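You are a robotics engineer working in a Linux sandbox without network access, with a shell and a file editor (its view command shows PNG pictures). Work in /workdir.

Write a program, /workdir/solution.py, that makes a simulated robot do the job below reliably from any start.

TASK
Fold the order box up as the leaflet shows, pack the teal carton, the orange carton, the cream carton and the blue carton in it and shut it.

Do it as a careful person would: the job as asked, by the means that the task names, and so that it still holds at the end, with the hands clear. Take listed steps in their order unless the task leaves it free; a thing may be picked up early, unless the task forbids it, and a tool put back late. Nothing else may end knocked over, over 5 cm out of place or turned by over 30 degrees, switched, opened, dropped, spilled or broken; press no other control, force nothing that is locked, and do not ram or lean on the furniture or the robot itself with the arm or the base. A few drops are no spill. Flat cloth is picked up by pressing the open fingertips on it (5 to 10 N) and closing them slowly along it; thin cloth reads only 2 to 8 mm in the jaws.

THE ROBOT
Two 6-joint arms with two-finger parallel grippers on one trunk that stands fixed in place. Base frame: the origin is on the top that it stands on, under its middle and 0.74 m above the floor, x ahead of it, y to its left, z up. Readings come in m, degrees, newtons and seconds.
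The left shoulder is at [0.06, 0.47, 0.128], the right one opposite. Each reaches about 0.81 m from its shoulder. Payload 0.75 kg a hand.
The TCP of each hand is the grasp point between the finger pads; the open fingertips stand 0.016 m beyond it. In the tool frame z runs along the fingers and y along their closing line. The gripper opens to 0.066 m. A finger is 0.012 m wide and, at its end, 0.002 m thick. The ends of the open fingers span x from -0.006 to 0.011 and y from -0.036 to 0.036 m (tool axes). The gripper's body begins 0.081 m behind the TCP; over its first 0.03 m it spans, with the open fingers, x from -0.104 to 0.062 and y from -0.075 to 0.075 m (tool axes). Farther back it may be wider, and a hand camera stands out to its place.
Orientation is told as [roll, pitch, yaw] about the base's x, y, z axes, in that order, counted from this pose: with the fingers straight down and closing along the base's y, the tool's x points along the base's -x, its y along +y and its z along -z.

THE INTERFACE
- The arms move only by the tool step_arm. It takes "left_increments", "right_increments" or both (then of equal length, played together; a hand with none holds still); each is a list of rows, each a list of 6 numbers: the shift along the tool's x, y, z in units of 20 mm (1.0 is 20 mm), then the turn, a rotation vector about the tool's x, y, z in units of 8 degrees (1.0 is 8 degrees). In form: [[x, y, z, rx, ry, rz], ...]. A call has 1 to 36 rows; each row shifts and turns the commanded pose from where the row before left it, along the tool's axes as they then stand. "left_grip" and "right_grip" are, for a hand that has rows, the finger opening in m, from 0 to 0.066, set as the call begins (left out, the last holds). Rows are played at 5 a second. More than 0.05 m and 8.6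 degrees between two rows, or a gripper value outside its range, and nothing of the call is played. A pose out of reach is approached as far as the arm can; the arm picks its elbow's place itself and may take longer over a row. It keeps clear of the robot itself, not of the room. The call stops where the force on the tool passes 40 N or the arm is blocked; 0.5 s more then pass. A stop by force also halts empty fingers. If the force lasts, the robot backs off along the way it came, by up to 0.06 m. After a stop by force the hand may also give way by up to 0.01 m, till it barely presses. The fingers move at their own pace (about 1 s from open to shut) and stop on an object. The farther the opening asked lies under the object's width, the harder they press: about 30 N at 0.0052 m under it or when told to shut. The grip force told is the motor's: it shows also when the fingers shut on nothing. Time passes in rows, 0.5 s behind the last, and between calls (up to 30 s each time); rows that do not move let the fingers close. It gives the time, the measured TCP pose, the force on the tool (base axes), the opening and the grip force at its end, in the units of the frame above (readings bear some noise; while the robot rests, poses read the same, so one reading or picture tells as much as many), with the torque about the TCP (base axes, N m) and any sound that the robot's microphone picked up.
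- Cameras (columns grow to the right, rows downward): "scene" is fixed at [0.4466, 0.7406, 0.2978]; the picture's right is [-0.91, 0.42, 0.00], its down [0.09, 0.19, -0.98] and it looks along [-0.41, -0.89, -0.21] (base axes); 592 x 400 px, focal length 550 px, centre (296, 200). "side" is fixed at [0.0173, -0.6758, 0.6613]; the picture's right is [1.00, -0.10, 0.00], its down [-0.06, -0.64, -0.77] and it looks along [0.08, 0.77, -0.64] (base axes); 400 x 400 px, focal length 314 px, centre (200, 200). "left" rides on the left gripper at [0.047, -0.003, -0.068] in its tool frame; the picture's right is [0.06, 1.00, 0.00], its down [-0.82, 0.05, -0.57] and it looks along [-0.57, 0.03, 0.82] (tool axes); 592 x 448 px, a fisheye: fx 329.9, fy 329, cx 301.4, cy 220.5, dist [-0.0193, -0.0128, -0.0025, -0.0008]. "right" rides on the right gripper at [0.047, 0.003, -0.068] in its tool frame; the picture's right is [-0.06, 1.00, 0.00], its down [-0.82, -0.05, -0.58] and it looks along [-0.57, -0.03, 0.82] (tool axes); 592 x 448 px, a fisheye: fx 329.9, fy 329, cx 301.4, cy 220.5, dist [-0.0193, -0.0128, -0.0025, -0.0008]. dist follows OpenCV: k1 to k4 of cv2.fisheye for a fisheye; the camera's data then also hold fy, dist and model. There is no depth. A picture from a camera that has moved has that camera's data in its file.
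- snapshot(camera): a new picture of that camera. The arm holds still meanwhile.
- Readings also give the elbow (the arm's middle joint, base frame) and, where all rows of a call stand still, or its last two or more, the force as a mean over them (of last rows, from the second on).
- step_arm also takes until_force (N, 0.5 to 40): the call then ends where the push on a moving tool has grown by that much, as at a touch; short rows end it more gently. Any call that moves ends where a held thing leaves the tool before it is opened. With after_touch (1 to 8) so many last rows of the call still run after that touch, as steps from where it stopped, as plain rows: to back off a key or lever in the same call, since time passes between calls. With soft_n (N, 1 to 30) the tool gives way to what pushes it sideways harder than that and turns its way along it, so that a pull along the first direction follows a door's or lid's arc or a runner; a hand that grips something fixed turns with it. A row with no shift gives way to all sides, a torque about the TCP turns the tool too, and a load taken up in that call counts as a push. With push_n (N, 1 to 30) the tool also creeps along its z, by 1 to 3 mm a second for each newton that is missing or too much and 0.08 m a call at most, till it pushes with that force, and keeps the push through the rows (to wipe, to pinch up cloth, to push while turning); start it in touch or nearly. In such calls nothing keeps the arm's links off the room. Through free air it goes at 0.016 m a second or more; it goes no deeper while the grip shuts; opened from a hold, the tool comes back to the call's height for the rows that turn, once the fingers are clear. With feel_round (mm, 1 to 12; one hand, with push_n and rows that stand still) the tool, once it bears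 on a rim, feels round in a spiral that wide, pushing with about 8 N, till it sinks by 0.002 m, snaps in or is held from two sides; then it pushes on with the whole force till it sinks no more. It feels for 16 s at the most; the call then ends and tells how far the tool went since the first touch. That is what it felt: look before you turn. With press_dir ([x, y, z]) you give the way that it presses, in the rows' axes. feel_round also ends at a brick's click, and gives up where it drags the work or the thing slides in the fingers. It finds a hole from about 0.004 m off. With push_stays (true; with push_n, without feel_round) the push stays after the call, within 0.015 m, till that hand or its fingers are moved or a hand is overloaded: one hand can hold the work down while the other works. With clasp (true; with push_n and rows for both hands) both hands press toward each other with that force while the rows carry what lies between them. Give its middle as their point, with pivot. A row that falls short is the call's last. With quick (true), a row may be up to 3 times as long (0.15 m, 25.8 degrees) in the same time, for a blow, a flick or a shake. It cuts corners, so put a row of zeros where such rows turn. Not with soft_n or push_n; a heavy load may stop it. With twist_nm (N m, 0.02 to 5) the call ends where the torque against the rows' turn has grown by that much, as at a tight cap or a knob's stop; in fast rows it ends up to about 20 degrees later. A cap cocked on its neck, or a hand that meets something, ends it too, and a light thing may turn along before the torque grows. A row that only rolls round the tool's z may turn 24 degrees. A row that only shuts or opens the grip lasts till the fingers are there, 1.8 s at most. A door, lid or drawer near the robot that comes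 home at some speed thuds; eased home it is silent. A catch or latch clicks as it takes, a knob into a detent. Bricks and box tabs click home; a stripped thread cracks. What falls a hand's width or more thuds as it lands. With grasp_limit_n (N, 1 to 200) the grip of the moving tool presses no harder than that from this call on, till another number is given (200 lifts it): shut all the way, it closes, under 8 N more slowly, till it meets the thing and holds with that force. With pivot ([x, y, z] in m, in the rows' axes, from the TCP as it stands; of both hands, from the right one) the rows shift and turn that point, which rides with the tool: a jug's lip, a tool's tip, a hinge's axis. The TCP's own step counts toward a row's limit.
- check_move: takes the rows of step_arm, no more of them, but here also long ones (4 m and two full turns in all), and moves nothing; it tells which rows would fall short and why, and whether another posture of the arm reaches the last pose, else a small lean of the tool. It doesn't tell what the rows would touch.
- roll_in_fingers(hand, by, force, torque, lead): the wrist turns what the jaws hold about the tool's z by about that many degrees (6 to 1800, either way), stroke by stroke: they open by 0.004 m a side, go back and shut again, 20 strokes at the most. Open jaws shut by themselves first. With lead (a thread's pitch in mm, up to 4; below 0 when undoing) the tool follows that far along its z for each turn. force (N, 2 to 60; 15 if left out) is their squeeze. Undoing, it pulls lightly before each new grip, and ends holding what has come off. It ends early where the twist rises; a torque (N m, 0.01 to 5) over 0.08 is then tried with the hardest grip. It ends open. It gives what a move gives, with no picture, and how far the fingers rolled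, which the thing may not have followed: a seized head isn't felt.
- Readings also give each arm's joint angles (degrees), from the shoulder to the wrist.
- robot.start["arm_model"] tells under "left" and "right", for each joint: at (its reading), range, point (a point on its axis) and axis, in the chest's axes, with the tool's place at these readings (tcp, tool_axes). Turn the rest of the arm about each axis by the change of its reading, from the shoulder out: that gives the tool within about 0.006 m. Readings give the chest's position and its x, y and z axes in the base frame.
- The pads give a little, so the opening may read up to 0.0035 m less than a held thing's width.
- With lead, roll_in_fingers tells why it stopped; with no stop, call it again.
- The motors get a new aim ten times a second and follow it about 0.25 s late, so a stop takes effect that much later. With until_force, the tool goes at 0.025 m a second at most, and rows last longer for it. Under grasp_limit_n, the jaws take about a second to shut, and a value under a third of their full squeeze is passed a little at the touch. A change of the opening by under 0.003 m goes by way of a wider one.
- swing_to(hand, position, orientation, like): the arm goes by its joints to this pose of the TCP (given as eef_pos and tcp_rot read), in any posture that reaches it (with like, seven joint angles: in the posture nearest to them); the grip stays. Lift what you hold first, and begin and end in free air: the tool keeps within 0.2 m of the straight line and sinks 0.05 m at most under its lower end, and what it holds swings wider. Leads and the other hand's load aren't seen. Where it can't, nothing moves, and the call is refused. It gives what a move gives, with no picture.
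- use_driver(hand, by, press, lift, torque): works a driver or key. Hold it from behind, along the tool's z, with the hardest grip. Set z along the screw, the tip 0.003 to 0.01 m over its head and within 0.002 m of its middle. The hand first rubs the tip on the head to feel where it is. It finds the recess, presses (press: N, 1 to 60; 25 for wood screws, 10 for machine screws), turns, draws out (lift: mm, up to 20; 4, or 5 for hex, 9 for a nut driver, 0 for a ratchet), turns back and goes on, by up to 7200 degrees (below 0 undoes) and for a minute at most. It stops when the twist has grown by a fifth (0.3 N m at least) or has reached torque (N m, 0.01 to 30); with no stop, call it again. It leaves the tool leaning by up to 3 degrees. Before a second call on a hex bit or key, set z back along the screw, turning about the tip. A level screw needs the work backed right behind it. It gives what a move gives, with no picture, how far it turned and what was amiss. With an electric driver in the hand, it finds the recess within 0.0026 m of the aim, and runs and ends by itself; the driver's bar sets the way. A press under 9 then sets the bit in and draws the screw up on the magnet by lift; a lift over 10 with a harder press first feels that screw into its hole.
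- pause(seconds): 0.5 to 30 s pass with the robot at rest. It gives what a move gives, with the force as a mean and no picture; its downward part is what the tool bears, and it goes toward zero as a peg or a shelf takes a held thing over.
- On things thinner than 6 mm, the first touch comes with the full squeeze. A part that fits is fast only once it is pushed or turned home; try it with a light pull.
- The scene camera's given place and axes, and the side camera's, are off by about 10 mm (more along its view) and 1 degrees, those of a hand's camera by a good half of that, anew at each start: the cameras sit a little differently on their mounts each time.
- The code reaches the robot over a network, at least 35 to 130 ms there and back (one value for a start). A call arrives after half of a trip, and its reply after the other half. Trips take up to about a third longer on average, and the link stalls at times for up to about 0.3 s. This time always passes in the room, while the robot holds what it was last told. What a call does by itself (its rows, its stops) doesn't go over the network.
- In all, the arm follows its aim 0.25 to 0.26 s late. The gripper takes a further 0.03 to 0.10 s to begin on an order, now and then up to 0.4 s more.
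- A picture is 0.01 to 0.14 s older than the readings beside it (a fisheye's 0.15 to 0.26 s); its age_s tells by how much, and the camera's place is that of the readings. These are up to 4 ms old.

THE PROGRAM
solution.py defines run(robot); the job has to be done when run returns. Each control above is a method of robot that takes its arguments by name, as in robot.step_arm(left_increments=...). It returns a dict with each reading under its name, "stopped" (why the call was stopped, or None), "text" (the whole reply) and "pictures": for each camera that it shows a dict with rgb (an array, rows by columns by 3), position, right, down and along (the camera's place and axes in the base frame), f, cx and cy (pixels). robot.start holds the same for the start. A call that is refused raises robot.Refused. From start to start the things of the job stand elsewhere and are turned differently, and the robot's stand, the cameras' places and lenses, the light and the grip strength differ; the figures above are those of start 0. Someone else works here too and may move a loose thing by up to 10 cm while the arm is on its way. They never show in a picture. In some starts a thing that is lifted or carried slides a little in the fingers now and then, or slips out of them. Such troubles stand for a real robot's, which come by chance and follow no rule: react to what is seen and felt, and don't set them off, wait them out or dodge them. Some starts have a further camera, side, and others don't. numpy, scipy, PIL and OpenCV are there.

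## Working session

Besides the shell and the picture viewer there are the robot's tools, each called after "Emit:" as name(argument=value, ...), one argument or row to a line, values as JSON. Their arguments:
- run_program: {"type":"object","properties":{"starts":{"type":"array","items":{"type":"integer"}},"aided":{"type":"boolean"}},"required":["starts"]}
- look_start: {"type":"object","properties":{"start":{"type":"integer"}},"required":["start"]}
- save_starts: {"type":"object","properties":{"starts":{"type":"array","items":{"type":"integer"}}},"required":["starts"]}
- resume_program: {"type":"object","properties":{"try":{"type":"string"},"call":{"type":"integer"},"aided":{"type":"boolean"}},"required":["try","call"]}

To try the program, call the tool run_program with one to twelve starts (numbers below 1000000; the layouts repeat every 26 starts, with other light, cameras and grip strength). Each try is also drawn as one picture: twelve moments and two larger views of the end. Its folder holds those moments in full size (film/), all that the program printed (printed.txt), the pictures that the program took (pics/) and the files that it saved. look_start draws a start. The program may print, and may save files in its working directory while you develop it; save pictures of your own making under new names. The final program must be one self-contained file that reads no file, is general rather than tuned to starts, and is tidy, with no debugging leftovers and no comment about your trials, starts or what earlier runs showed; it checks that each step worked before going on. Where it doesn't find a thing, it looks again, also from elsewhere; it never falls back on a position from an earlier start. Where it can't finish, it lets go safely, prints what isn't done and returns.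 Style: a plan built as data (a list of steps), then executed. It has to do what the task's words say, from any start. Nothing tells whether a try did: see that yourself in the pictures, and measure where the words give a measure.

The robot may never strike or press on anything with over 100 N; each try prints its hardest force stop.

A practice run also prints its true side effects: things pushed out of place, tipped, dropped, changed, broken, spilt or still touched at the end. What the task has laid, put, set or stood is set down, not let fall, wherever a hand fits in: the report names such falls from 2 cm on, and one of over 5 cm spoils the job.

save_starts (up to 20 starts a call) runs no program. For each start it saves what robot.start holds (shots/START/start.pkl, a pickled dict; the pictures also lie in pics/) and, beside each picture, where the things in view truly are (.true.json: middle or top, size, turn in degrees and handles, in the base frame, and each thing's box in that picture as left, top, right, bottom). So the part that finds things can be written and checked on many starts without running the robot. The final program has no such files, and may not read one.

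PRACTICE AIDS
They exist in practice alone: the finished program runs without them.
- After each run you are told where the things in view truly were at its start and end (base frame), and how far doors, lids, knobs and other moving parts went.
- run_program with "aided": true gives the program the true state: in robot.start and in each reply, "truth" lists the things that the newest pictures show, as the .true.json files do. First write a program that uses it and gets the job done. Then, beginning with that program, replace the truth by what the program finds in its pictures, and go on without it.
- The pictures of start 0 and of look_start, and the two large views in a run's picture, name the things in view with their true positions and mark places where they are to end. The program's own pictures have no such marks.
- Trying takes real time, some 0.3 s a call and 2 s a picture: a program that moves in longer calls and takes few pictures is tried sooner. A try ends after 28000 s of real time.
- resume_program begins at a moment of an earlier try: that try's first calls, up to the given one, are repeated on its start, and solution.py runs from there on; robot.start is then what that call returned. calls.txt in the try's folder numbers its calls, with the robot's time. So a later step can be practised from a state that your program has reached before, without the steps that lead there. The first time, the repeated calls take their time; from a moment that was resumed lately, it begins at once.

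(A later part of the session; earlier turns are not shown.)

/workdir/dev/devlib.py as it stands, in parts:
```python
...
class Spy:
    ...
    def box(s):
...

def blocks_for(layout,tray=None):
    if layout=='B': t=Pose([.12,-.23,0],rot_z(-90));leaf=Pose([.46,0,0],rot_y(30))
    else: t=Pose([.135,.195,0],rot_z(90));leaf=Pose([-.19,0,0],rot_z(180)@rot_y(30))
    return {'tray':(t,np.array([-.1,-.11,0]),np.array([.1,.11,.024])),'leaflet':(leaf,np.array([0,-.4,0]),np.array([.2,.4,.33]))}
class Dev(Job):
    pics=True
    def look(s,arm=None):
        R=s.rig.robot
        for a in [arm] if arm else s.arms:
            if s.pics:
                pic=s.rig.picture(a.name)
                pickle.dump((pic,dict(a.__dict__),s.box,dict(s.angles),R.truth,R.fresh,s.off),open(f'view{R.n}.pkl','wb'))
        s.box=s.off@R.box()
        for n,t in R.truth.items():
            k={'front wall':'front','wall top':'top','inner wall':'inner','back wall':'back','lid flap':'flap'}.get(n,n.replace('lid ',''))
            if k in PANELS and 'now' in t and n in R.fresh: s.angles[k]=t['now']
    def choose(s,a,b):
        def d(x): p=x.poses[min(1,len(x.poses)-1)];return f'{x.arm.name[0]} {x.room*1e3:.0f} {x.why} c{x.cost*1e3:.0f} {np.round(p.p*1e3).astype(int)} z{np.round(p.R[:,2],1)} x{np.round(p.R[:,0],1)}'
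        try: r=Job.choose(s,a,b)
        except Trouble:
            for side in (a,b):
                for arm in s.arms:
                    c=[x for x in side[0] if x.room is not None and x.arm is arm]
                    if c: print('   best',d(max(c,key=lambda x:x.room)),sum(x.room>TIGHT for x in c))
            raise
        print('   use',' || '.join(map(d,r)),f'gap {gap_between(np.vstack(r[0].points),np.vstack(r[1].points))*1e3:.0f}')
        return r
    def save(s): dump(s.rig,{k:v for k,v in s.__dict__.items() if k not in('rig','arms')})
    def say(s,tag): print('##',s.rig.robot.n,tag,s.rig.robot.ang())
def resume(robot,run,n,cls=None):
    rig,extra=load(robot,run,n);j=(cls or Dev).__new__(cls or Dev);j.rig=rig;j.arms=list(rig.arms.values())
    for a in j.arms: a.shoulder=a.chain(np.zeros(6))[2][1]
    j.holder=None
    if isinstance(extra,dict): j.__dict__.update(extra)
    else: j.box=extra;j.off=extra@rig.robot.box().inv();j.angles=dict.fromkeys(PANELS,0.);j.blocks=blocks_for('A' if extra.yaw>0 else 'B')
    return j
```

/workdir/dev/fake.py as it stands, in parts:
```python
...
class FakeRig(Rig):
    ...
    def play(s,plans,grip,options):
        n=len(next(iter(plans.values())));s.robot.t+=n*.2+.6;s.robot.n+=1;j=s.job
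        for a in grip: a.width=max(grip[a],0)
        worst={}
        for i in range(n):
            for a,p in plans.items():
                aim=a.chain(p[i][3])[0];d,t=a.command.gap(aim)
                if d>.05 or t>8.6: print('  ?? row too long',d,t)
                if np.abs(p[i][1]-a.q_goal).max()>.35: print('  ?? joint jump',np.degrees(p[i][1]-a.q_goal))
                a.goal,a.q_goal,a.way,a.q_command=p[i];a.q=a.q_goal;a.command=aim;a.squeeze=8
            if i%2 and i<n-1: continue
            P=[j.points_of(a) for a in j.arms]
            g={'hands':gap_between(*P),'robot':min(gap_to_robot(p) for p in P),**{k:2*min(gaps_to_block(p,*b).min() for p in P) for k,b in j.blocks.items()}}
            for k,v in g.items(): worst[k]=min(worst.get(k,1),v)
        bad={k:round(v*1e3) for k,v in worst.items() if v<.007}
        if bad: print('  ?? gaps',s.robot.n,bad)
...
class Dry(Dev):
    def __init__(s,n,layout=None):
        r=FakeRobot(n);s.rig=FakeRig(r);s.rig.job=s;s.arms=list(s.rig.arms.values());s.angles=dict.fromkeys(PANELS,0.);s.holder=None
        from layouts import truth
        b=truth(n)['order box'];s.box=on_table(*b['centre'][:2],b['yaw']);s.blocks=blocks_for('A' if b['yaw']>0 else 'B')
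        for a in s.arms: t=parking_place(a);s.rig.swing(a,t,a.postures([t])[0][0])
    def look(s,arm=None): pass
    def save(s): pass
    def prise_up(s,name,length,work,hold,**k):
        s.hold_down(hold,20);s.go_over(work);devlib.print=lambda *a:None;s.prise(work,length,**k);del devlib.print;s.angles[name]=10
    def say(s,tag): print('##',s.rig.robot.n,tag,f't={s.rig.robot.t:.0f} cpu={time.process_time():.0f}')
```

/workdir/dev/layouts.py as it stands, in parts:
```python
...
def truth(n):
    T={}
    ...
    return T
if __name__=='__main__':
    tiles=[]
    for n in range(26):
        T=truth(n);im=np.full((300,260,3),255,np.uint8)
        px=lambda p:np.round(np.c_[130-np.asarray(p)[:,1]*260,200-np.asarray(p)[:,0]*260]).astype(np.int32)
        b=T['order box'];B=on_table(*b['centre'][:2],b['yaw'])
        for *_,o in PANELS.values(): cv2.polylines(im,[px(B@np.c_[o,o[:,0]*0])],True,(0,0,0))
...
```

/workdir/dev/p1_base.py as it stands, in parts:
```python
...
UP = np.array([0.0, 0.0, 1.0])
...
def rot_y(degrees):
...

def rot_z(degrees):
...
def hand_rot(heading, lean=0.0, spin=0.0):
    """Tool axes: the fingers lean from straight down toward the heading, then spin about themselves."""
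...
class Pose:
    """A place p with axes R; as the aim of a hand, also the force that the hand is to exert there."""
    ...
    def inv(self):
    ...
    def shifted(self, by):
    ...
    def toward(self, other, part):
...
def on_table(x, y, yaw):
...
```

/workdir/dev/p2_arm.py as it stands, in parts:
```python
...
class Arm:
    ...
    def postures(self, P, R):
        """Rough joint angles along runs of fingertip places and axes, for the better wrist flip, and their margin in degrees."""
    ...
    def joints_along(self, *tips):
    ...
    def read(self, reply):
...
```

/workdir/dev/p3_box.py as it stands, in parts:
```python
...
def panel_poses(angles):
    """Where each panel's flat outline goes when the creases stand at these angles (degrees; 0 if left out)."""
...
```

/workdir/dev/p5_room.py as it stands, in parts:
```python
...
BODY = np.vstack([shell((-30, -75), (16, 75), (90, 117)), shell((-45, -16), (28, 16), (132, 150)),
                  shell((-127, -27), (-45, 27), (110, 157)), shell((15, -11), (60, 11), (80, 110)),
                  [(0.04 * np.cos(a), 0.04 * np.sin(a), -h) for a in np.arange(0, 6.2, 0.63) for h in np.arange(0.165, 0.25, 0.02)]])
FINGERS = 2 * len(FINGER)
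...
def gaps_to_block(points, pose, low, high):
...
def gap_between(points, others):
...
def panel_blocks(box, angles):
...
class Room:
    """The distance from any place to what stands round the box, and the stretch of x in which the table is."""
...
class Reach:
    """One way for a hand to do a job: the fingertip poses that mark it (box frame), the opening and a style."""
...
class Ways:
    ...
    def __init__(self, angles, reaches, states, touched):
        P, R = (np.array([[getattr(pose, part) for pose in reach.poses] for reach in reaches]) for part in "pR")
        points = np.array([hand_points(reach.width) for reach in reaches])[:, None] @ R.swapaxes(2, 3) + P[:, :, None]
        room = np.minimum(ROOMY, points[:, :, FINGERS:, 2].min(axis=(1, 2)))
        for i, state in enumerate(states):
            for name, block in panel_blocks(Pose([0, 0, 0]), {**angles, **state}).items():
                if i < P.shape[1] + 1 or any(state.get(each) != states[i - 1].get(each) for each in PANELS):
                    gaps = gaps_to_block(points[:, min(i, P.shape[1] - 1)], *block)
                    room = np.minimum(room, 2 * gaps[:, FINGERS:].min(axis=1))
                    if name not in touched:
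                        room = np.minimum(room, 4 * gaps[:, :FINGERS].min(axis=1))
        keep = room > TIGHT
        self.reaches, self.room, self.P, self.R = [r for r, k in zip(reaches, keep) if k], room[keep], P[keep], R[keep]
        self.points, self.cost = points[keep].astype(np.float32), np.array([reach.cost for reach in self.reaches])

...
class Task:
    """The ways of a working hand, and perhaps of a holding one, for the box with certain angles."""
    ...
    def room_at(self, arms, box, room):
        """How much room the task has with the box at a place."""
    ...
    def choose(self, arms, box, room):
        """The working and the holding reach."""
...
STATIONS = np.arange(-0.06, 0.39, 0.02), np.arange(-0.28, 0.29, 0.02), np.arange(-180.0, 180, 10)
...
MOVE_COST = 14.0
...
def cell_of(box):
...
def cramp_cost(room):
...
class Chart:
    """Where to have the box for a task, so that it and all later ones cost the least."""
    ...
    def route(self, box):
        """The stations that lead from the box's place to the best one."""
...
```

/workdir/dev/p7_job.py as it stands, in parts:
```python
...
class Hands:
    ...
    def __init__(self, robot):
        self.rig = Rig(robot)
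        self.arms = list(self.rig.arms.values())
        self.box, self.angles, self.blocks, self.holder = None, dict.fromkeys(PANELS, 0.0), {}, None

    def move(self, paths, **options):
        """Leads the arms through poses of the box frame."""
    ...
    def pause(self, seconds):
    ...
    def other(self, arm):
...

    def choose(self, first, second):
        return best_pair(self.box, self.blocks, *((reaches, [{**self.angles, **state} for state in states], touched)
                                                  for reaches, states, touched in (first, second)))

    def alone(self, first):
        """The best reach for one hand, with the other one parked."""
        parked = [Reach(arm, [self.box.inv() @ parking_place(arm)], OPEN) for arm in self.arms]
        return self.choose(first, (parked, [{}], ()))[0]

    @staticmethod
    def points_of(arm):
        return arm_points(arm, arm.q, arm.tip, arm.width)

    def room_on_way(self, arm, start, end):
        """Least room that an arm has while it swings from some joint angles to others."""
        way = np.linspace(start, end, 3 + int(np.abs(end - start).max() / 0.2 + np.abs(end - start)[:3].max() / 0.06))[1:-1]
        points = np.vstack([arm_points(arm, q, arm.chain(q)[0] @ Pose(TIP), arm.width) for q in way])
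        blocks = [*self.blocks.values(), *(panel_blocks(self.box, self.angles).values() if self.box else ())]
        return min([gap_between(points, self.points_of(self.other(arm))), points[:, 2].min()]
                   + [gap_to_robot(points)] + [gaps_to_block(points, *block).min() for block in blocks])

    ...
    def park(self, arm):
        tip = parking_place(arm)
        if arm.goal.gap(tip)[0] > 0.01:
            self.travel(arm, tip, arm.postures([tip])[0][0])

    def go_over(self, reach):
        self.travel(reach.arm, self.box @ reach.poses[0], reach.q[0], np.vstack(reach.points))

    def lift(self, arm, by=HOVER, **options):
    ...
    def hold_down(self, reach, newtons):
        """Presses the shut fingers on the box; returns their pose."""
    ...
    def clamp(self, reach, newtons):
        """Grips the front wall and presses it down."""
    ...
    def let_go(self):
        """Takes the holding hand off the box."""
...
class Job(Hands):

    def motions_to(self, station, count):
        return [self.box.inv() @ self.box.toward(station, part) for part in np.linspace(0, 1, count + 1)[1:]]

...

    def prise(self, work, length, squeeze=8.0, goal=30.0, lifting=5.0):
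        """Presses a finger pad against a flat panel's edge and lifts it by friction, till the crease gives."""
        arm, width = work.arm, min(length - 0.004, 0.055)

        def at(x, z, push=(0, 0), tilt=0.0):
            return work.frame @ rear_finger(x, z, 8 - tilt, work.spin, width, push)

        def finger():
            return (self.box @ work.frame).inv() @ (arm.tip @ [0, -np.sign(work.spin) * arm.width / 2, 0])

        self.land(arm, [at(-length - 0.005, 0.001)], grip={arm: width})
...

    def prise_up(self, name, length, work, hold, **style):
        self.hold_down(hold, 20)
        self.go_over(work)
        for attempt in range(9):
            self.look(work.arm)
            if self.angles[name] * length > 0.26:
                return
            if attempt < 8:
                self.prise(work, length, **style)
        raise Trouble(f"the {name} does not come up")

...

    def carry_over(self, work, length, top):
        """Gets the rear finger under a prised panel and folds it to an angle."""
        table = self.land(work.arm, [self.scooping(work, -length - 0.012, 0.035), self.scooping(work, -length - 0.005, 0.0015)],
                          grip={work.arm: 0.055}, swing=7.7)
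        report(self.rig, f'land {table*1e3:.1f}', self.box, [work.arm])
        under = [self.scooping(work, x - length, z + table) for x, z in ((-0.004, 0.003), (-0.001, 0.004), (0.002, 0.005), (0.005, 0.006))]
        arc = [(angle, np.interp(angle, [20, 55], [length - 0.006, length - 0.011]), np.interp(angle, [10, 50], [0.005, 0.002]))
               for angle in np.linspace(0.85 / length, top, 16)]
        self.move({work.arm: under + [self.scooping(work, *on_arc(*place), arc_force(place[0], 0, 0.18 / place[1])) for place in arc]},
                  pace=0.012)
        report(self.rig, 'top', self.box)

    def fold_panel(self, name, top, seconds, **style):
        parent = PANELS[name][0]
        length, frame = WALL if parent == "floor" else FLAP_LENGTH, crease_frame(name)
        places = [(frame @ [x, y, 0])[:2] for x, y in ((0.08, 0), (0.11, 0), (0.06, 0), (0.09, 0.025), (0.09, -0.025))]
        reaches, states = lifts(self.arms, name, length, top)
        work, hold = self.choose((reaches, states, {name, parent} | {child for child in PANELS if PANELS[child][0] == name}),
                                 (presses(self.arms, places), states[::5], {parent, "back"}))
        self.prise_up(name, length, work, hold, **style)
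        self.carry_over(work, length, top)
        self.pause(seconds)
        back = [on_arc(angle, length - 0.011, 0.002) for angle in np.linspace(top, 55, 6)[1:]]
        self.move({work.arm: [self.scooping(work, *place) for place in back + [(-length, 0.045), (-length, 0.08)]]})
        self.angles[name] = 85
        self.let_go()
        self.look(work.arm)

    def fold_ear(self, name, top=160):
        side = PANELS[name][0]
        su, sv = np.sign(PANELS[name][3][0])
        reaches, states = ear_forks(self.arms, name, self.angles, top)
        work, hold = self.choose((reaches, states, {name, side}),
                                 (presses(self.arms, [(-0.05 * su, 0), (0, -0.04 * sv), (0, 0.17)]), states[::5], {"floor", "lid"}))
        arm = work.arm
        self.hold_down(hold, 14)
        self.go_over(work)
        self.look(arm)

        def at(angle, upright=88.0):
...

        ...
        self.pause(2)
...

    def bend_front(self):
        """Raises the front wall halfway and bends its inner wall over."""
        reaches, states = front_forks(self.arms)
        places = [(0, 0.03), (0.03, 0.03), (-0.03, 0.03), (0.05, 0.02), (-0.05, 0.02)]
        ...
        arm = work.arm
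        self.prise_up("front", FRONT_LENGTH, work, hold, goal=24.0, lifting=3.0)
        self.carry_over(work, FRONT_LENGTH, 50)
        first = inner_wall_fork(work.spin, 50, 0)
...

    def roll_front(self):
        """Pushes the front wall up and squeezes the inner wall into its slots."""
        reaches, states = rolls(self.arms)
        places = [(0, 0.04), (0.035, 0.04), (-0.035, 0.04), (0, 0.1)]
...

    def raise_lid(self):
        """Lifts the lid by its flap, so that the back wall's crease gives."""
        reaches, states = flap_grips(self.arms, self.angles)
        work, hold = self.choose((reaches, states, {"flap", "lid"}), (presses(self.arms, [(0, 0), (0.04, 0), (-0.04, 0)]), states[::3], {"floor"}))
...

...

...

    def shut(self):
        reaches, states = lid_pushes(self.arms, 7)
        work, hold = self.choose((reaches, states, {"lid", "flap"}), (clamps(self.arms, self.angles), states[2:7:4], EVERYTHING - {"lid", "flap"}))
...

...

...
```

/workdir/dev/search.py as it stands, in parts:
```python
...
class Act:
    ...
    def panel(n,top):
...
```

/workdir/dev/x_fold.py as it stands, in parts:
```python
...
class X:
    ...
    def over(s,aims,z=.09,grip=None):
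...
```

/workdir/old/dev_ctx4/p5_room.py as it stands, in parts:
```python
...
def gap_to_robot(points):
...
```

```bash
cd /workdir; cat > dev/p6_ways.py <<'E'


# ---------------------------------------------------------------- ways to place the hands (box frame)

HOVER = 0.065
LID_MIDDLE = 0.19
FRONT_LENGTH, FLAP_LENGTH = 0.101, 0.0398
EVERYTHING = set(PANELS)


def crease_frame(name):
    """Origin on the table under the middle of a crease of the flat blank; x points across it toward the parent panel."""
    _, point, axis, _ = PANELS[name]
    inward = np.cross(axis, UP)
    return Pose(point * [1, 1, 0] + [0, LID_MIDDLE * ("wing" in name), 0], np.c_[inward, np.cross(UP, inward), UP])


def rear_finger(x, z, lean, spin, width, push=(0, 0), skew=0.0):
    """Hand pose in a crease frame that has the tip of the rear finger at x, z; for a width below 0, of the front finger."""
    R = hand_rot(skew, lean, spin)
    return Pose(np.array([x, 0, z]) + R[:, 1] * np.sign(spin) * width / 2, R, (push[0], 0, push[1]))


def on_arc(angle, radius, behind):
    """x and z of a point behind a panel that stands at an angle."""
    c, s = np.cos(np.radians(angle)), np.sin(np.radians(angle))
    return -radius * c - behind * s, CARD / 2 + radius * s - behind * c


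def arc_force(angle, along, across):
    c, s = np.cos(np.radians(angle)), np.sin(np.radians(angle))
    return along * c + across * s, -along * s + across * c


def astride(name, place, heading, spin, angles):
    """Hand pose with a panel between the fingertips, which lie at a place of the flat sheet and point along a heading on it."""
    z, y = rot_z(heading)[:, 0], UP * np.sign(spin)
    return panel_poses(angles)[name] @ Pose([*place, CARD / 2], np.c_[np.cross(y, z), y, z])


def with_hover(poses, height=HOVER):
    return [poses[0].shifted(UP * height)] + poses


def parking_place(arm):
    return Pose([0.27, arm.shoulder[1] * 0.85, 0.2], hand_rot(0))


def presses(places, states, touched, motions=(), leans=(15, 30, 42)):
    """Shut fingers that press on a flat part at one of these places; with motions, they take it along."""
    turns = [(heading, lean, spin) for heading in range(0, 360, 30) for lean in (0, *leans) for spin in (0, 90, -90, 180)
             if lean or not spin]
    reaches = []
    for number, (u, v) in enumerate(places):
        for heading, lean, spin in turns:
            pose = Pose([u, v, CARD], hand_rot(heading, lean, spin))
            poses = with_hover([pose]) + [motion @ pose for motion in motions]
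            reaches.append(Reach(poses, 0.0, 0.002 * number + (lean / 42) ** 2 * 0.006))
    return reaches, states[:1] + states, touched


def clamps(angles, states, touched, motions=()):
    """Fingers that grip a wall from above: the rolled front wall, or else a side. With motions, they take it along."""
    if angles["top"] + angles["inner"] > 160:
        grips = [("front", (u, -0.095), 90, 0.0035) for u in (0, 0.04, -0.04, 0.07, -0.07)]
    else:
        grips = [(name, (su * 0.123, v), 90 + 90 * su, 0) for v in (0, 0.035, -0.035)
                 for name, su in (("left side", -1), ("right side", 1)) if angles[name] > 50]
    reaches = []
    for number, (name, place, heading, inward) in enumerate(grips):
        for tilt, spin in itertools.product((0, 15, -15, 30, -30, 42, -42), (1, -1)):
            pose = astride(name, place, heading + tilt, spin, angles).shifted([0, inward, 0])
            poses = with_hover([pose], 0.045) + [motion @ pose for motion in motions]
            reaches.append(Reach(poses, 0.03, 0.0005 * number + (tilt / 42) ** 2 * 0.004))
    return reaches, states[:1] + states, touched


def moving_task(angles, motions):
    """One hand takes the box along by a wall; as long as it has none, both press on it."""
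    if angles["left side"] > 50:
        return Task(angles, clamps(angles, [{}], EVERYTHING, motions))
    return Task(angles, *(presses(places, [{}], EVERYTHING, motions, (15, 30))
                          for places in ([(0, -0.03), (0.05, -0.03), (-0.05, -0.03)], [(0, 0.22), (0.05, 0.2), (-0.05, 0.2)])))


def prising(frame, length, spin):
    return [frame @ rear_finger(*on_arc(angle, length, 0), lean, spin, 0.055) for angle, lean in ((0, 8), (30, -12))]


def panel_task(angles, name, top, **_):
    """A finger prises a flat panel up by its edge, gets under it and carries it over."""
    reaches, frame, parent = [], crease_frame(name), PANELS[name][0]
    length = WALL if parent == "floor" else FLAP_LENGTH
    for spin, lean, skew in itertools.product((90, -90), (40, 32), (0, 12, -12, 25, -25, 35, -35)):
        carry = [frame @ rear_finger(*on_arc(angle, radius, 0), lean, spin, 0.055, skew=skew)
                 for angle, radius in ((0, length + 0.012), (top / 2, length - 0.01), (top, length - 0.01))]
        reaches.append(Reach(with_hover(prising(frame, length, spin) + carry), 0.055, abs(skew) / 5000 + (40 - lean) / 4000,
                             frame=frame, length=length, spin=spin, lean=lean, skew=skew))
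    states = [{name: angle} for angle in (0, 0, 30, 10, top / 2, top)]
    places = [(frame @ [x, y, 0])[:2] for x, y in ((0.08, 0), (0.11, 0), (0.06, 0), (0.09, 0.025), (0.09, -0.025))]
    touched = {name, parent} | {child for child in PANELS if PANELS[child][0] == name}
    return Task(angles, (reaches, states, touched), presses(places, states[::5], {parent, "back"}), [frame.p[:2], *places[3:]])


def ear_task(angles, name, top):
    """Fingers astride an ear turn it about its crease."""
    side, (su, sv) = PANELS[name][0], np.sign(PANELS[name][3][0])
    states = [{name: 0}] * 2 + [{name: angle, side: 88} for angle in np.linspace(0, top, 5)[1:]]
    reaches = []
    for spin, tilt in itertools.product((1, -1), (0, 15, -15, 28)):
        grip = dict(name=name, place=(su * 0.129, sv * 0.104), heading=90 + 90 * su + su * sv * tilt, spin=spin)
        poses = with_hover([astride(**grip, angles={**angles, **state}) for state in states[1:]], 0.04)
        reaches.append(Reach(poses, 0.02, abs(tilt) / 4000, grip=grip))
    places = [(-0.05 * su, 0), (0, -0.04 * sv), (0, 0.17)]
    return Task(angles, (reaches, states, {name, side}), presses(places, states[::5], {"floor", "lid"}), places)


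def roll_state(front, bend):
    return {"front": front, "top": bend / 2, "inner": bend / 2}


def inner_wall_fork(spin, front, bend):
    return astride("inner", (0, -0.136), 90, spin, roll_state(front, bend))


def bend_task(angles):
    """Fingers prise the front wall up, take its inner wall between them and bend that over."""
    reaches, frame = [], crease_frame("front")
    for spin, bend in itertools.product((90, -90), (105, 95, 85)):
        poses = prising(frame, FRONT_LENGTH, spin) + [frame @ rear_finger(-FRONT_LENGTH - 0.012, 0, 40, spin, 0.055)]
        poses += [inner_wall_fork(spin, *state) for state in ((50, 0), (40, bend / 2), (30, bend))]
        reaches.append(Reach(with_hover(poses), 0.04, (105 - bend) / 3000,
                             frame=frame, length=FRONT_LENGTH, spin=spin, lean=40, skew=0, bend=bend))
    states = [roll_state(*state) for state in ((0, 0), (0, 0), (30, 0), (8, 0), (50, 0), (40, 50), (30, 100))]
    places = [(0, 0.03), (0.03, 0.03), (-0.03, 0.03), (0.05, 0.02), (-0.05, 0.02)]
    return Task(angles, (reaches, states, {"front", "top", "inner"}), presses(places, states[::6], {"floor"}), [frame.p[:2]])


ROLL = [(30, 45, 20, 0.05), (60, 55, 20, 0.05), (88, 68, 18, 0.05), (90, 95, 10, 0.047), (90, 115, 5, 0.042),
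        (90, 135, 2, 0.035), (90, 155, 0, 0.025), (90, 175, 0, 0.012)]  # front wall, its bend, the hand's lean and opening


def rolling(spin, front, bend, lean, width):
    """Hand pose with the front finger on the back of the inner wall."""
    frame = crease_frame("front")
    x, _, z = frame.inv() @ (panel_poses(roll_state(front, bend))["inner"] @ [0, -0.1625, 0])
    return frame @ rear_finger(x, z, lean, spin, -width)


def roll_task(angles):
    """Fingers push the front wall up, roll the inner wall over the ears and squeeze it home."""
    reaches = [Reach(with_hover([rolling(spin, *ROLL[i]).shifted([0, -0.03 * (i == 0), 0]) for i in (0, 2, 4, 7)], 0.04), 0.05, spin=spin)
               for spin in (90, -90)]
    states = [roll_state(*ROLL[i][:2]) for i in (0, 0, 2, 4, 7)]
    return Task(angles, (reaches, states, {"front", "top", "inner", "floor"}),
                presses([(0, 0.04), (0.035, 0.04), (-0.035, 0.04), (0, 0.1)], states[::2], {"floor", "back"}))


def lid_task(angles):
    """Fingers take the folded flap and raise the lid by it."""
    reaches = []
    for spin, tilt, top in itertools.product((1, -1), (0, 15, -15, 30, -30), (50, 42, 35)):
        grip = dict(name="flap", place=(0, 0.272), heading=tilt - 90, spin=spin)
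        poses = with_hover([astride(**grip, angles={**angles, "back": angle}) for angle in (0, top / 2, top)], 0.045)
        reaches.append(Reach(poses, 0.03, abs(tilt) / 6000 + (50 - top) / 3000, grip=grip, top=top))
    states = [{"back": angle} for angle in (0, 0, 22, 45)]
    return Task(angles, (reaches, states, {"flap", "lid"}), presses([(0, 0), (0.04, 0), (-0.04, 0)], states[::3], {"floor"}))


def packing_task(angles, place, **_):
    """Fingers that close along the box's depth set a carton down in it."""
    reaches = [Reach(with_hover([Pose([*place, 0.012], hand_rot(180, lean, spin))], 0.075), 0.046, lean / 4000, lean=lean, spin=spin)
               for lean in (0, 12, 24) for spin in (0, 180)]
    return Task(angles, (reaches, [{}, {}], EVERYTHING))


def lid_push(back, lid, lean, spin, skew):
    """Hand pose with the shut fingertips on the outside of the lid."""
    return Pose(panel_poses({"back": back, "lid": lid})["lid"] @ [0, 0.232, -0.002], hand_rot(skew - 90, lean, spin))


CLOSING = [(25, 0, 1.0), (55, 0, 1.0), (90, 0, 0.8), (90, 25, 0.6), (90, 45, 0.45), (90, 70, 0.2), (90, 90, 0.1)]  # back, lid, lean


def shut_task(angles):
    """Shut fingers get under the raised lid and push it over."""
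    reaches = []
    for lean, spin, skew in itertools.product((60, 50), (0, 90, -90), (0, 20, -20, 40, -40)):
        poses = [lid_push(back, lid, lean * part, spin, skew) for back, lid, part in CLOSING]
        poses = with_hover([poses[0].shifted([0, 0.045, -0.012])] + poses, 0.04)
        reaches.append(Reach(poses, 0.0, abs(skew) / 8000 + (60 - lean) / 5000, lean=lean, spin=spin, skew=skew))
    states = [{"back": back, "lid": lid} for back, lid, _ in CLOSING[:1] * 2 + CLOSING]
    return Task(angles, (reaches, states, {"lid", "flap"}), clamps(angles, states[2:7:4], EVERYTHING - {"lid", "flap"}))
E
python3 - <<'E'
s=open('/workdir/dev/p5_room.py').read()
s=s.replace('''                if i < P.shape[1] + 1 or any(state.get(each) != states[i - 1].get(each) for each in PANELS):
                    gaps = gaps_to_block(points[:, min(i, P.shape[1] - 1)], *block)
                    room = np.minimum(room, 2 * gaps[:, FINGERS:].min(axis=1))
                    if name not in touched:
                        room = np.minimum(room, 4 * gaps[:, :FINGERS].min(axis=1))
''','''                gaps = gaps_to_block(points[:, min(i, P.shape[1] - 1)], *block)
                room = np.minimum(room, 2 * gaps[:, FINGERS:].min(axis=1))
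                if name not in touched:
                    room = np.minimum(room, 4 * gaps[:, :FINGERS].min(axis=1))
''')
open('/workdir/dev/p5_room.py','w').write(s)
s=open('/workdir/dev/p7_job.py').read()
a=s.index('    def choose(self, first, second):');b=s.index('    @staticmethod\n    def points_of')
s=s[:a]+s[b:]
s=s.replace("self.box, self.angles, self.blocks, self.holder = None, dict.fromkeys(PANELS, 0.0), {}, None","self.box, self.angles, self.room, self.holder = None, dict.fromkeys(PANELS, 0.0), None, None")
s=s.replace('''        blocks = [*self.blocks.values(), *(panel_blocks(self.box, self.angles).values() if self.box else ())]
        return min([gap_between(points, self.points_of(self.other(arm))), points[:, 2].min()]
                   + [gap_to_robot(points)] + [gaps_to_block(points, *block).min() for block in blocks])''','''        return min(gap_between(points, self.points_of(self.other(arm))) - 0.004, points[:, 2].min(), self.room.gaps(points).min(),
                   *(gaps_to_block(points, *block).min() for block in panel_blocks(self.box, self.angles).values()))''')
s=s.replace("arm.postures([tip])[0][0]","arm.joints_along(tip)[0]")
s=s.replace("np.vstack(reach.points))","reach.points)")
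a=s.index('    def motions_to(');b=s.index('    def prise(self')
s=s[:a]+'''    def bring(self, chart):
        """Moves the box till the hands can get at it for a task."""
        for _ in range(8):
            cell, room = cell_of(self.box), chart.task.room_at(self.arms, self.box, self.room)
            if cramp_cost(room) + chart.later[cell] <= chart.moving[cell] + chart.effort * MOVE_COST:
                return
            self.shift(chart.route(self.box))

    def shift(self, route):
        """Takes the box along stations, as far as one hold on it reaches."""
        print('   shift',np.round(self.box.p[:2]*1e3),round(self.box.yaw),'->',np.round(route[-1].p[:2]*1e3),round(route[-1].yaw),len(route))
        way = [self.box] + route
        for _ in range(2):
            way[1:-1] = [a.toward(c, 0.5).toward(b, 0.34) for a, b, c in zip(way, way[1:], way[2:])]
        motions = [self.box.inv() @ place for place in way[1:]]
        while True:
            try:
                work, hold = self.choose(moving_task(self.angles, motions[::-2][::-1]))
                break
            except Trouble:
                if len(motions) == 1:
                    raise
                motions = motions[:len(motions) * 2 // 3]
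        if hold:
            self.slide((work, hold), motions)
        else:
            self.clamp(work, 0)
            self.move({work.arm: [motion @ work.poses[1].shifted(UP * 0.002) for motion in motions]}, pace=0.018, swing=7)
        self.box = self.box @ motions[-1]
        self.let_go()
        self.look(work.arm)

    def slide(self, reaches, motions):
        """Both hands press on the flat blank and take it along; the one that has farther to go presses harder."""
        ways = [motions[-1] @ reach.poses[1].p - reach.poses[1].p for reach in reaches]
        lengths = np.linalg.norm(ways, axis=1)
        paths = {}
        for reach, way, length in zip(reaches, ways, lengths):
            pose = self.hold_down(reach, 5 + 7 * length / lengths.max())
            pull = 9 * way / max(length, 0.01) * length / lengths.max()
            paths[reach.arm] = [Pose((motion @ pose).p, (motion @ pose).R, pose.push + pull) for motion in motions]
        self.move(paths, pace=0.012, swing=4)
        self.lift(reaches[0].arm)

'''+s[b:]
s=s.replace('''    @staticmethod
    def points_of''','''    def choose(self, task):
        return task.choose(self.arms, self.box, self.room)

    @staticmethod
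    def points_of''')
s=s.replace('''    def prise(self, work, length, squeeze''','''    def prise(self, work, squeeze''').replace("arm, width = work.arm, min(length - 0.004, 0.055)","arm, length, width = work.arm, work.length, min(work.length - 0.004, 0.055)")
s=s.replace("def prise_up(self, name, length, work, hold, **style):","def prise_up(self, name, work, hold, **style):").replace("self.angles[name] * length > 0.26","self.angles[name] * work.length > 0.26").replace("self.prise(work, length, **style)","self.prise(work, **style)")
s=s.replace('''    def carry_over(self, work, length, top):
        """Gets the rear finger under a prised panel and folds it to an angle."""
''','''    def carry_over(self, work, top):
        """Gets the rear finger under a prised panel and folds it to an angle."""
        length = work.length
''')
a=s.index('    def fold_panel(');b=s.index('        self.pause(seconds)')
s=s[:a]+'''    def fold_panel(self, work, hold, name, top, seconds, **style):
        length = work.length
        self.prise_up(name, work, hold, **style)
        self.carry_over(work, top)
'''+s[b:]
a=s.index('    def fold_ear(');b=s.index('        self.hold_down(hold, 14)')
s=s[:a]+'''    def fold_ear(self, work, hold, name, top):
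        arm, side = work.arm, PANELS[name][0]
'''+s[b:]
a=s.index('        reaches, states = front_forks');b=s.index('        arm = work.arm',a);s=s[:a]+s[b:]
s=s.replace("def bend_front(self):","def bend_front(self, work, hold):").replace('self.prise_up("front", FRONT_LENGTH, work','self.prise_up("front", work').replace("self.carry_over(work, FRONT_LENGTH, 50)","self.carry_over(work, 50)")
a=s.index('        reaches, states = rolls');b=s.index('        arm = work.arm',a);s=s[:a]+s[b:]
a=s.index('        reaches, states = flap_grips');b=s.index('        arm = work.arm',a);s=s[:a]+s[b:]
a=s.index('        reaches, states = lid_pushes');b=s.index('        arm = work.arm',a);s=s[:a]+s[b:]
for f in('roll_front','raise_lid','shut'): s=s.replace(f"def {f}(self):",f"def {f}(self, work, hold):")
open('/workdir/dev/p7_job.py','w').write(s)
open('/workdir/dev/p8_plan.py','w').write('''

# ---------------------------------------------------------------- the plan

Step = collections.namedtuple("Step", "words task action settings result")


def make_plan():
    """The steps: what they are called, how the hands can do them, what they do, and the angles that they leave."""
    plan = [Step(f"fold the {name} up", panel_task, "fold_panel", dict(name=name, top=132, seconds=8), {name: 80})
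            for name in ("left side", "right side")]
    plan += [Step(f"turn the {side} {end} ear in", ear_task, "fold_ear", dict(name=f"{side} {end} ear", top=160),
                  {f"{side} {end} ear": 86, f"{side} side": 86})
             for side, end in (("right", "front"), ("right", "back"), ("left", "back"), ("left", "front"))]
    plan += [Step("bend the front wall up", bend_task, "bend_front", {}, roll_state(28, 50)),
             Step("roll the inner wall into its slots", roll_task, "roll_front", {}, {**roll_state(90, 180), "left side": 90, "right side": 90})]
    plan += [Step(f"fold the {name} up", panel_task, "fold_panel", dict(name=name, top=160, seconds=6, **style), {name: 88})
             for name, style in (("left wing", {}), ("right wing", {}), ("flap", dict(squeeze=10, lifting=8)))]
    plan += [Step("raise the lid", lid_task, "raise_lid", {}, {"back": 22})]
    plan += [Step("shut the lid", shut_task, "shut", {}, {"back": 90, "lid": 90})]
    return plan


def make_charts(plan, angles, arms, room):
    """A chart for each step, worked out from the last one back."""
    befores, charts, later = [], [], np.zeros([len(axis) for axis in STATIONS])
    for step in plan:
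        befores.append(angles)
        angles = {**angles, **step.result}
    for step, before in zip(plan[::-1], befores[::-1]):
        charts.insert(0, Chart(step.task(before, **step.settings), before, arms, room, later))
        later = charts[0].total
    return charts
''')
s=open('/workdir/dev/p1_base.py').read();open('/workdir/dev/p1_base.py','w').write('import collections\n'+s)
s=open('/workdir/dev/devlib.py').read()
a=s.index('def blocks_for');b=s.index('class Dev(Job)')
s=s[:a]+'''def room_for(layout,tray=None,leaf=None):
    if layout=='B': t=Pose([.12,-.23,0],rot_z(-90));leaf=Pose([leaf or .46,0,0],rot_y(30));table=(-.07,1)
    else: t=Pose([.135,.195,0],rot_z(90));leaf=Pose([leaf or -.19,0,0],rot_z(180)@rot_y(30));table=(-1,.30)
    if tray: t=on_table(*tray['centre'][:2],tray['yaw'])
    return Room([(t,np.array([-.087,-.102,0]),np.array([.087,.102,.024])),(leaf,np.array([0,-.4,0]),np.array([.2,.4,.33]))],table)
'''+s[b:]
a=s.index('    def choose(s,a,b):');b=s.index('    def save(s)')
s=s[:a]+'''    def choose(s,task):
        def d(x): p=x.poses[1];return f'{x.arm.name[0]} c{x.cost*1e3:.0f} {np.round(p.p*1e3).astype(int)} z{np.round(p.R[:,2],1)} x{np.round(p.R[:,0],1)} q5 {np.degrees(np.abs(x.q[:,4]).min()):.0f}'
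        r=Job.choose(s,task)
        print(f'   use room {r[0].room*1e3:.0f}',' || '.join(d(x) for x in r if x),r[1] and f'gap {gap_between(r[0].points,r[1].points)*1e3:.0f}')
        return r
    def go(s,plan,charts):
        for step,chart in zip(plan,charts):
            try:
                s.bring(chart);getattr(s,step.action)(*s.choose(chart.task),**step.settings);s.after(step);s.say(step.words);s.save()
            except Trouble as e:
                s.say(f'FAILED {step.words} {e}');s.save();raise
    def after(s,step): pass
'''+s[b:]
s=s.replace("if k not in('rig','arms')","if k not in('rig','arms','room')").replace(";j.blocks=blocks_for('A' if extra.yaw>0 else 'B')","")
open('/workdir/dev/devlib.py','w').write(s)
s=open('/workdir/dev/fake.py').read()
s=s.replace("'robot':min(gap_to_robot(p) for p in P),**{k:2*min(gaps_to_block(p,*b).min() for p in P) for k,b in j.blocks.items()}}","'room':min(j.room.gaps(p).min() for p in P)}")
s=s.replace("s.blocks=blocks_for('A' if b['yaw']>0 else 'B')","s.room=room_for('A' if b['yaw']>0 else 'B',truth(n).get('picking tray'))").replace("a.postures([t])[0][0]","a.joints_along(t)[0]")
s=s.replace("def prise_up(s,name,length,work,hold,**k)","def after(s,step): s.angles.update(step.result)\n    def prise_up(s,name,work,hold,**k)").replace("s.prise(work,length,**k)","s.prise(work,**k)")
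s+='''
if __name__=='__main__':
    j=Dry(int(sys.argv[1]));print('room',time.process_time());plan=make_plan();charts=make_charts(plan,dict(j.angles),j.arms,j.room);print('charts',time.process_time())
    for st,c in zip(plan,charts): print(st.words,len(c.task.work.reaches),c.task.hold and len(c.task.hold.reaches),np.isfinite(c.there).sum(),c.total[cell_of(j.box)])
    j.go(plan,charts)
'''
open('/workdir/dev/fake.py','w').write(s)
E
cat dev/layouts.py | head -12; python3 -c "
import sys;sys.path.insert(0,'dev')
from layouts import truth
print(truth(24)['picking tray']);print(truth(24).keys())
from devlib import *
print(FINGERS,len(BODY))"
```

```text
import sys,json,glob; sys.path.insert(0,'/workdir/dev')
from devlib import *
def truth(n):
    T={}
    for f in glob.glob(f'/workdir/shots/{n}/pics/*.true.json'):
        d=json.load(open(f))
        for t in (d if isinstance(d,list) else d.get('things',d)): T[t['name']]=t
    return T
if __name__=='__main__':
    tiles=[]
    for n in range(26):
        T=truth(n);im=np.full((300,260,3),255,np.uint8)Traceback (most recent call last):
  File "<string>", line 4, in <module>
    print(truth(24)['picking tray']);print(truth(24).keys())
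          ~~~~~~~~~^^^^^^^^^^^^^^^^
KeyError: 'picking tray'
```

```bash
cd /workdir; python3 -c "
import sys;sys.path.insert(0,'dev')
from layouts import truth
for n in range(26):
    T=truth(n);b=T.get('order box');t=T.get('picking tray');print(n,b and (b['centre'],b['yaw']),t and (t['centre'],t['yaw'],t['size']),[(T[c+' carton']['centre'][:2],T[c+' carton']['yaw']) for c in('teal','orange','cream','blue') if c+' carton' in T])
print(T.keys())
from devlib import *
print(FINGERS,len(BODY))"; export OMP_NUM_THREADS=1 OPENBLAS_NUM_THREADS=1; python3 dev/fake.py 24 2>&1 | cut -c1-220
```

```text
0 ([0.152, -0.13, 0.002], 92.0) ([0.128, 0.198, 0.006], 93.0, [0.17, 0.2, 0.012]) [([0.178, 0.16], 96.0), ([0.174, 0.24], 90.0), ([0.085, 0.155], 90.0), ([0.081, 0.235], 96.0)]
1 ([0.17, -0.095, 0.002], 110.0) ([0.133, 0.196, 0.006], 91.0, [0.17, 0.2, 0.012]) [([0.181, 0.156], 94.0), ([0.18, 0.236], 88.0), ([0.088, 0.155], 88.0), ([0.087, 0.235], 94.0)]
2 ([0.154, 0.023, 0.002], -84.0) ([0.126, -0.24, 0.006], -95.0, [0.17, 0.2, 0.012]) [([0.082, -0.196], -92.0), ([0.075, -0.276], -98.0), ([0.175, -0.204], -98.0), ([0.168, -0.284], -92.0)]
3 ([0.163, 0.032, 0.002], -84.0) ([0.127, -0.25, 0.006], -90.0, [0.17, 0.2, 0.012]) [([0.08, -0.21], -87.0), ([0.079, -0.29], -93.0), ([0.173, -0.21], -93.0), ([0.172, -0.29], -87.0)]
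4 ([0.14, -0.13, 0.002], 87.0) ([0.13, 0.217, 0.006], 92.0, [0.17, 0.2, 0.012]) [([0.179, 0.179], 95.0), ([0.176, 0.258], 89.0), ([0.086, 0.175], 89.0), ([0.083, 0.255], 95.0)]
5 ([0.164, -0.141, 0.002], 111.0) ([0.153, 0.209, 0.006], 72.0, [0.17, 0.2, 0.012]) [([0.187, 0.156], 75.0), ([0.211, 0.232], 69.0), ([0.098, 0.184], 69.0), ([0.123, 0.261], 75.0)]
6 ([0.188, 0.041, 0.002], -106.0) ([0.126, -0.209, 0.006], -97.0, [0.17, 0.2, 0.012]) [([0.083, -0.164], -94.0), ([0.074, -0.243], -100.0), ([0.175, -0.174], -100.0), ([0.166, -0.254], -94.0)]
7 ([0.135, 0.042, 0.002], -90.0) ([0.114, -0.247, 0.006], -96.0, [0.17, 0.2, 0.012]) [([0.071, -0.202], -93.0), ([0.062, -0.281], -99.0), ([0.163, -0.212], -99.0), ([0.154, -0.292], -93.0)]
8 ([0.153, -0.128, 0.002], 76.0) ([0.127, 0.192, 0.006], 90.0, [0.17, 0.2, 0.012]) [([0.175, 0.152], 93.0), ([0.175, 0.232], 87.0), ([0.082, 0.152], 87.0), ([0.082, 0.232], 93.0)]
9 ([0.136, 0.029, 0.002], -89.0) None [([0.064, -0.19], -104.0), ([0.041, -0.267], -110.0), ([0.154, -0.217], -110.0), ([0.131, -0.293], -104.0)]
10 ([0.177, 0.067, 0.002], -64.0) ([0.109, -0.271, 0.006], -91.0, [0.17, 0.2, 0.012]) [([0.062, -0.23], -88.0), ([0.06, -0.309], -94.0), ([0.155, -0.232], -94.0), ([0.153, -0.312], -88.0)]
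11 ([0.152, 0.035, 0.002], -78.0) None [([0.077, -0.201], -98.0), ([0.062, -0.28], -104.0), ([0.168, -0.219], -104.0), ([0.153, -0.297], -98.0)]
12 ([0.148, -0.087, 0.002], 84.0) ([0.146, 0.204, 0.006], 74.0, [0.17, 0.2, 0.012]) [([0.181, 0.152], 77.0), ([0.204, 0.229], 71.0), ([0.092, 0.178], 71.0), ([0.114, 0.255], 77.0)]
13 ([0.158, -0.134, 0.002], 99.0) ([0.15, 0.193, 0.006], 79.0, [0.17, 0.2, 0.012]) [([0.189, 0.144], 82.0), ([0.205, 0.222], 76.0), ([0.098, 0.162], 76.0), ([0.114, 0.241], 82.0)]
14 ([0.153, 0.02, 0.002], -81.0) ([0.128, -0.249, 0.006], -88.0, [0.17, 0.2, 0.012]) [([0.079, -0.21], -85.0), ([0.081, -0.29], -91.0), ([0.172, -0.207], -91.0), ([0.174, -0.287], -85.0)]
15 ([0.189, 0.057, 0.002], -104.0) ([0.119, -0.252, 0.006], -101.0, [0.17, 0.2, 0.012]) [([0.08, -0.203], -98.0), ([0.064, -0.281], -104.0), ([0.171, -0.221], -104.0), ([0.156, -0.3], -98.0)]
16 ([0.172, -0.137, 0.002], 108.0) ([0.128, 0.214, 0.006], 94.0, [0.17, 0.2, 0.012]) [([0.179, 0.178], 97.0), ([0.173, 0.257], 91.0), ([0.086, 0.171], 91.0), ([0.08, 0.25], 97.0)]
17 ([0.163, -0.058, 0.002], 92.0) ([0.134, 0.193, 0.006], 82.0, [0.17, 0.2, 0.012]) [([0.176, 0.147], 85.0), ([0.187, 0.226], 79.0), ([0.084, 0.159], 79.0), ([0.095, 0.239], 85.0)]
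18 ([0.106, 0.151, 0.002], -87.0) ([0.124, -0.188, 0.006], -100.0, [0.17, 0.2, 0.012]) [([0.083, -0.141], -97.0), ([0.07, -0.219], -103.0), ([0.175, -0.156], -103.0), ([0.162, -0.235], -97.0)]
19 ([0.121, 0.146, 0.002], -88.0) ([0.059, -0.202, 0.006], -105.0, [0.17, 0.2, 0.012]) [([0.024, -0.15], -102.0), ([0.002, -0.227], -108.0), ([0.113, -0.175], -108.0), ([0.092, -0.252], -102.0)]
20 ([0.134, -0.085, 0.002], 90.0) ([0.132, 0.196, 0.006], 68.0, [0.17, 0.2, 0.012]) [([0.162, 0.141], 71.0), ([0.192, 0.215], 65.0), ([0.076, 0.175], 65.0), ([0.105, 0.25], 71.0)]
21 ([0.156, -0.092, 0.002], 92.0) ([0.142, 0.216, 0.006], 88.0, [0.17, 0.2, 0.012]) [([0.188, 0.174], 91.0), ([0.191, 0.254], 85.0), ([0.095, 0.177], 85.0), ([0.098, 0.257], 91.0)]
22 ([0.185, 0.025, 0.002], -119.0) ([0.119, -0.245, 0.006], -86.0, [0.17, 0.2, 0.012]) [([0.068, -0.209], -83.0), ([0.074, -0.289], -89.0), ([0.161, -0.202], -89.0), ([0.167, -0.282], -83.0)]
23 ([0.147, -0.063, 0.002], 94.0) ([0.131, 0.197, 0.006], 91.0, [0.17, 0.2, 0.012]) [([0.179, 0.157], 94.0), ([0.178, 0.237], 88.0), ([0.086, 0.156], 88.0), ([0.085, 0.236], 94.0)]
24 ([0.165, 0.116, 0.002], -100.0) None [([0.073, -0.147], -93.0), ([0.064, -0.226], -99.0), ([0.165, -0.157], -99.0), ([0.156, -0.237], -93.0)]
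25 ([0.182, -0.095, 0.002], 103.0) ([0.137, 0.194, 0.006], 81.0, [0.17, 0.2, 0.012]) [([0.178, 0.147], 84.0), ([0.19, 0.226], 78.0), ([0.086, 0.161], 78.0), ([0.098, 0.24], 84.0)]
dict_keys(['order box', 'teal carton', 'order box inside', 'orange carton', 'cream carton', 'blue carton', 'order box left front ear', 'order box left side', 'picking tray', 'order box left back ear'])
88 288
room 1.869414412
charts 92.599435538
fold the left side up 28 639 616 520.7871013475194
fold the right side up 28 584 608 481.42177705793773
turn the right front ear in 8 359 872 475.5926885134225
turn the right back ear in 8 353 1077 465.51952726962065
turn the left back ear in 8 347 952 465.51952726962065
turn the left front ear in 8 336 1117 465.51952726962065
bend the front wall up 6 471 645 465.09235101303597
roll the inner wall into its slots 2 308 1227 463.8557886427668
fold the left wing up 28 673 1003 456.5906918246462
fold the right wing up 28 645 1081 449.611825688084
fold the flap up 28 587 1333 427.0607548421842
raise the lid 28 236 2386 25.178082362649615
shut the lid 30 8 1410 25.178082362649615
   shift [165. 116.] -100 -> [160. 100.] -50 5
   use room 20 r c3 [ 50 -30   3] z[-0.2 -0.1 -1. ] x[ 0.5 -0.9 -0. ] q5 53 || l c0 [  0 220   3] z[ 0.  0. -1.] x[-1.  0.  0.] q5 51 gap 14
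   use room 15 l c0 [-117    0    5] z[ 0.1  0.  -1. ] x[-0.  1. -0.] q5 30 || r c5 [13  0  3] z[-0.5  0.  -0.9] x[-0.9 -0.   0.5] q5 53 gap 18
## 31 fold the left side up t=63 cpu=94
   use room 19 r c0 [117   0   5] z[-0.1  0.  -1. ] x[ 0. -1. -0.] q5 56 || l c8 [-13   0   3] z[ 0.3  0.6 -0.7] x[-0.4 -0.6 -0.7] q5 67 gap 11
## 52 fold the right side up t=108 cpu=94
   use room 16 r c4 [ 102 -104   34] z[-0.2 -0.3 -1. ] x[-0.   1.  -0.3] q5 48 || l c1 [-50   0   3] z[ 0.2  0.1 -1. ] x[0.8 0.5 0.3] q5 42 gap 11
## 61 turn the right front ear in t=134 cpu=94
   shift [160. 100.] -50 -> [140. 120.] -120 7
   use room 20 l c0 [-101    0   28] z[ 0.2  0.  -1. ] x[ 0. -1.  0.] q5 40 None
   use room 20 r c4 [ 99 104  34] z[-0.1  0.3 -1. ] x[-0.  -1.  -0.3] q5 48 || l c1 [-50   0   3] z[ 0.2 -0.1 -1. ] x[ 0.8 -0.5  0.3] q5 48 gap 11
## 76 turn the right back ear in t=172 cpu=95
   use room 20 l c4 [-102  104   34] z[ 0.2  0.3 -1. ] x[ 0.  -1.  -0.3] q5 35 || r c7 [  0 170   3] z[-0.3 -0.4 -0.9] x[-0.4 -0.7  0.5] q5 54 gap 10
## 85 turn the left back ear in t=195 cpu=95
   use room 20 l c0 [ -99 -104   34] z[ 0.1  0.  -1. ] x[0. 1. 0.] q5 50 || r c5 [  0 170   3] z[-0.2 -0.1 -1. ] x[-0.5  0.9 -0. ] q5 53 gap 40
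## 96 turn the left front ear in t=223 cpu=95
   use room 17 l c7 [   0 -145    5] z[ 0.   0.1 -1. ] x[-1. -0. -0.] q5 44 || r c6 [ 0 30  3] z[-0.  -0.7 -0.7] x[-1.  0. -0.] q5 71 gap 29
## 118 bend the front wall up t=268 cpu=96
   use room 20 l c0 [   0 -182   57] z[ 0.   0.3 -0.9] x[-1. -0. -0.] q5 51 || r c7 [  0 100   3] z[-0.3  0.  -1. ] x[-0. -1. -0.] q5 53 gap 28
## 134 roll the inner wall into its slots t=293 cpu=96
   use room 11 l c4 [-105  190    5] z[ 0.1  0.  -1. ] x[-0. -1. -0.] q5 59 || r c8 [ 18 190   3] z[-0.6  0.3 -0.7] x[-0.5 -0.9 -0. ] q5 32 gap 17
## 155 fold the left wing up t=334 cpu=96
   use room 11 r c7 [105 190   5] z[-0.1  0.  -1. ] x[ 0.  1. -0.] q5 35 || l c8 [-18 190   3] z[ 0.7  0.  -0.7] x[-0.  1. -0.] q5 54 gap 25
## 178 fold the right wing up t=381 cpu=97
   shift [140. 120.] -120 -> [140.  60.] -40 8
   use room 20 l c2 [-40 -68  25] z[ 0.3  0.  -1. ] x[-1.   0.  -0.3] q5 34 None
   shift [140.  82.] -70 -> [140.  60.] -40 3
   use room 17 r c2 [ 70 -68  25] z[-0.3  0.  -1. ] x[-1.  -0.   0.3] q5 45 None
   use room 20 l c0 [  0 265   5] z[ 0.  -0.1 -1. ] x[-1.  0. -0.] q5 50 || r c8 [  0 143   3] z[ 0.   0.7 -0.7] x[-0.  -0.7 -0.7] q5 35 gap 15
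## 212 fold the flap up t=445 cpu=97
   use room 20 l c0 [  0 253  21] z[ 0. -0. -1.] x[-1. -0. -0.] q5 52 || r c3 [40  0  3] z[-0.2  0.1 -1. ] x[-0.8  0.5  0.3] q5 49 gap 10
## 221 raise the lid t=467 cpu=98
   use room 13 l c2 [  0 263  54] z[ 0.3 -0.8 -0.5] x[-0.2  0.5 -0.9] q5 49 || r c6 [ 70 -68  25] z[-0.7  0.  -0.7] x[-0.7 -0.   0.7] q5 55 gap 24
## 241 shut the lid t=506 cpu=98
```

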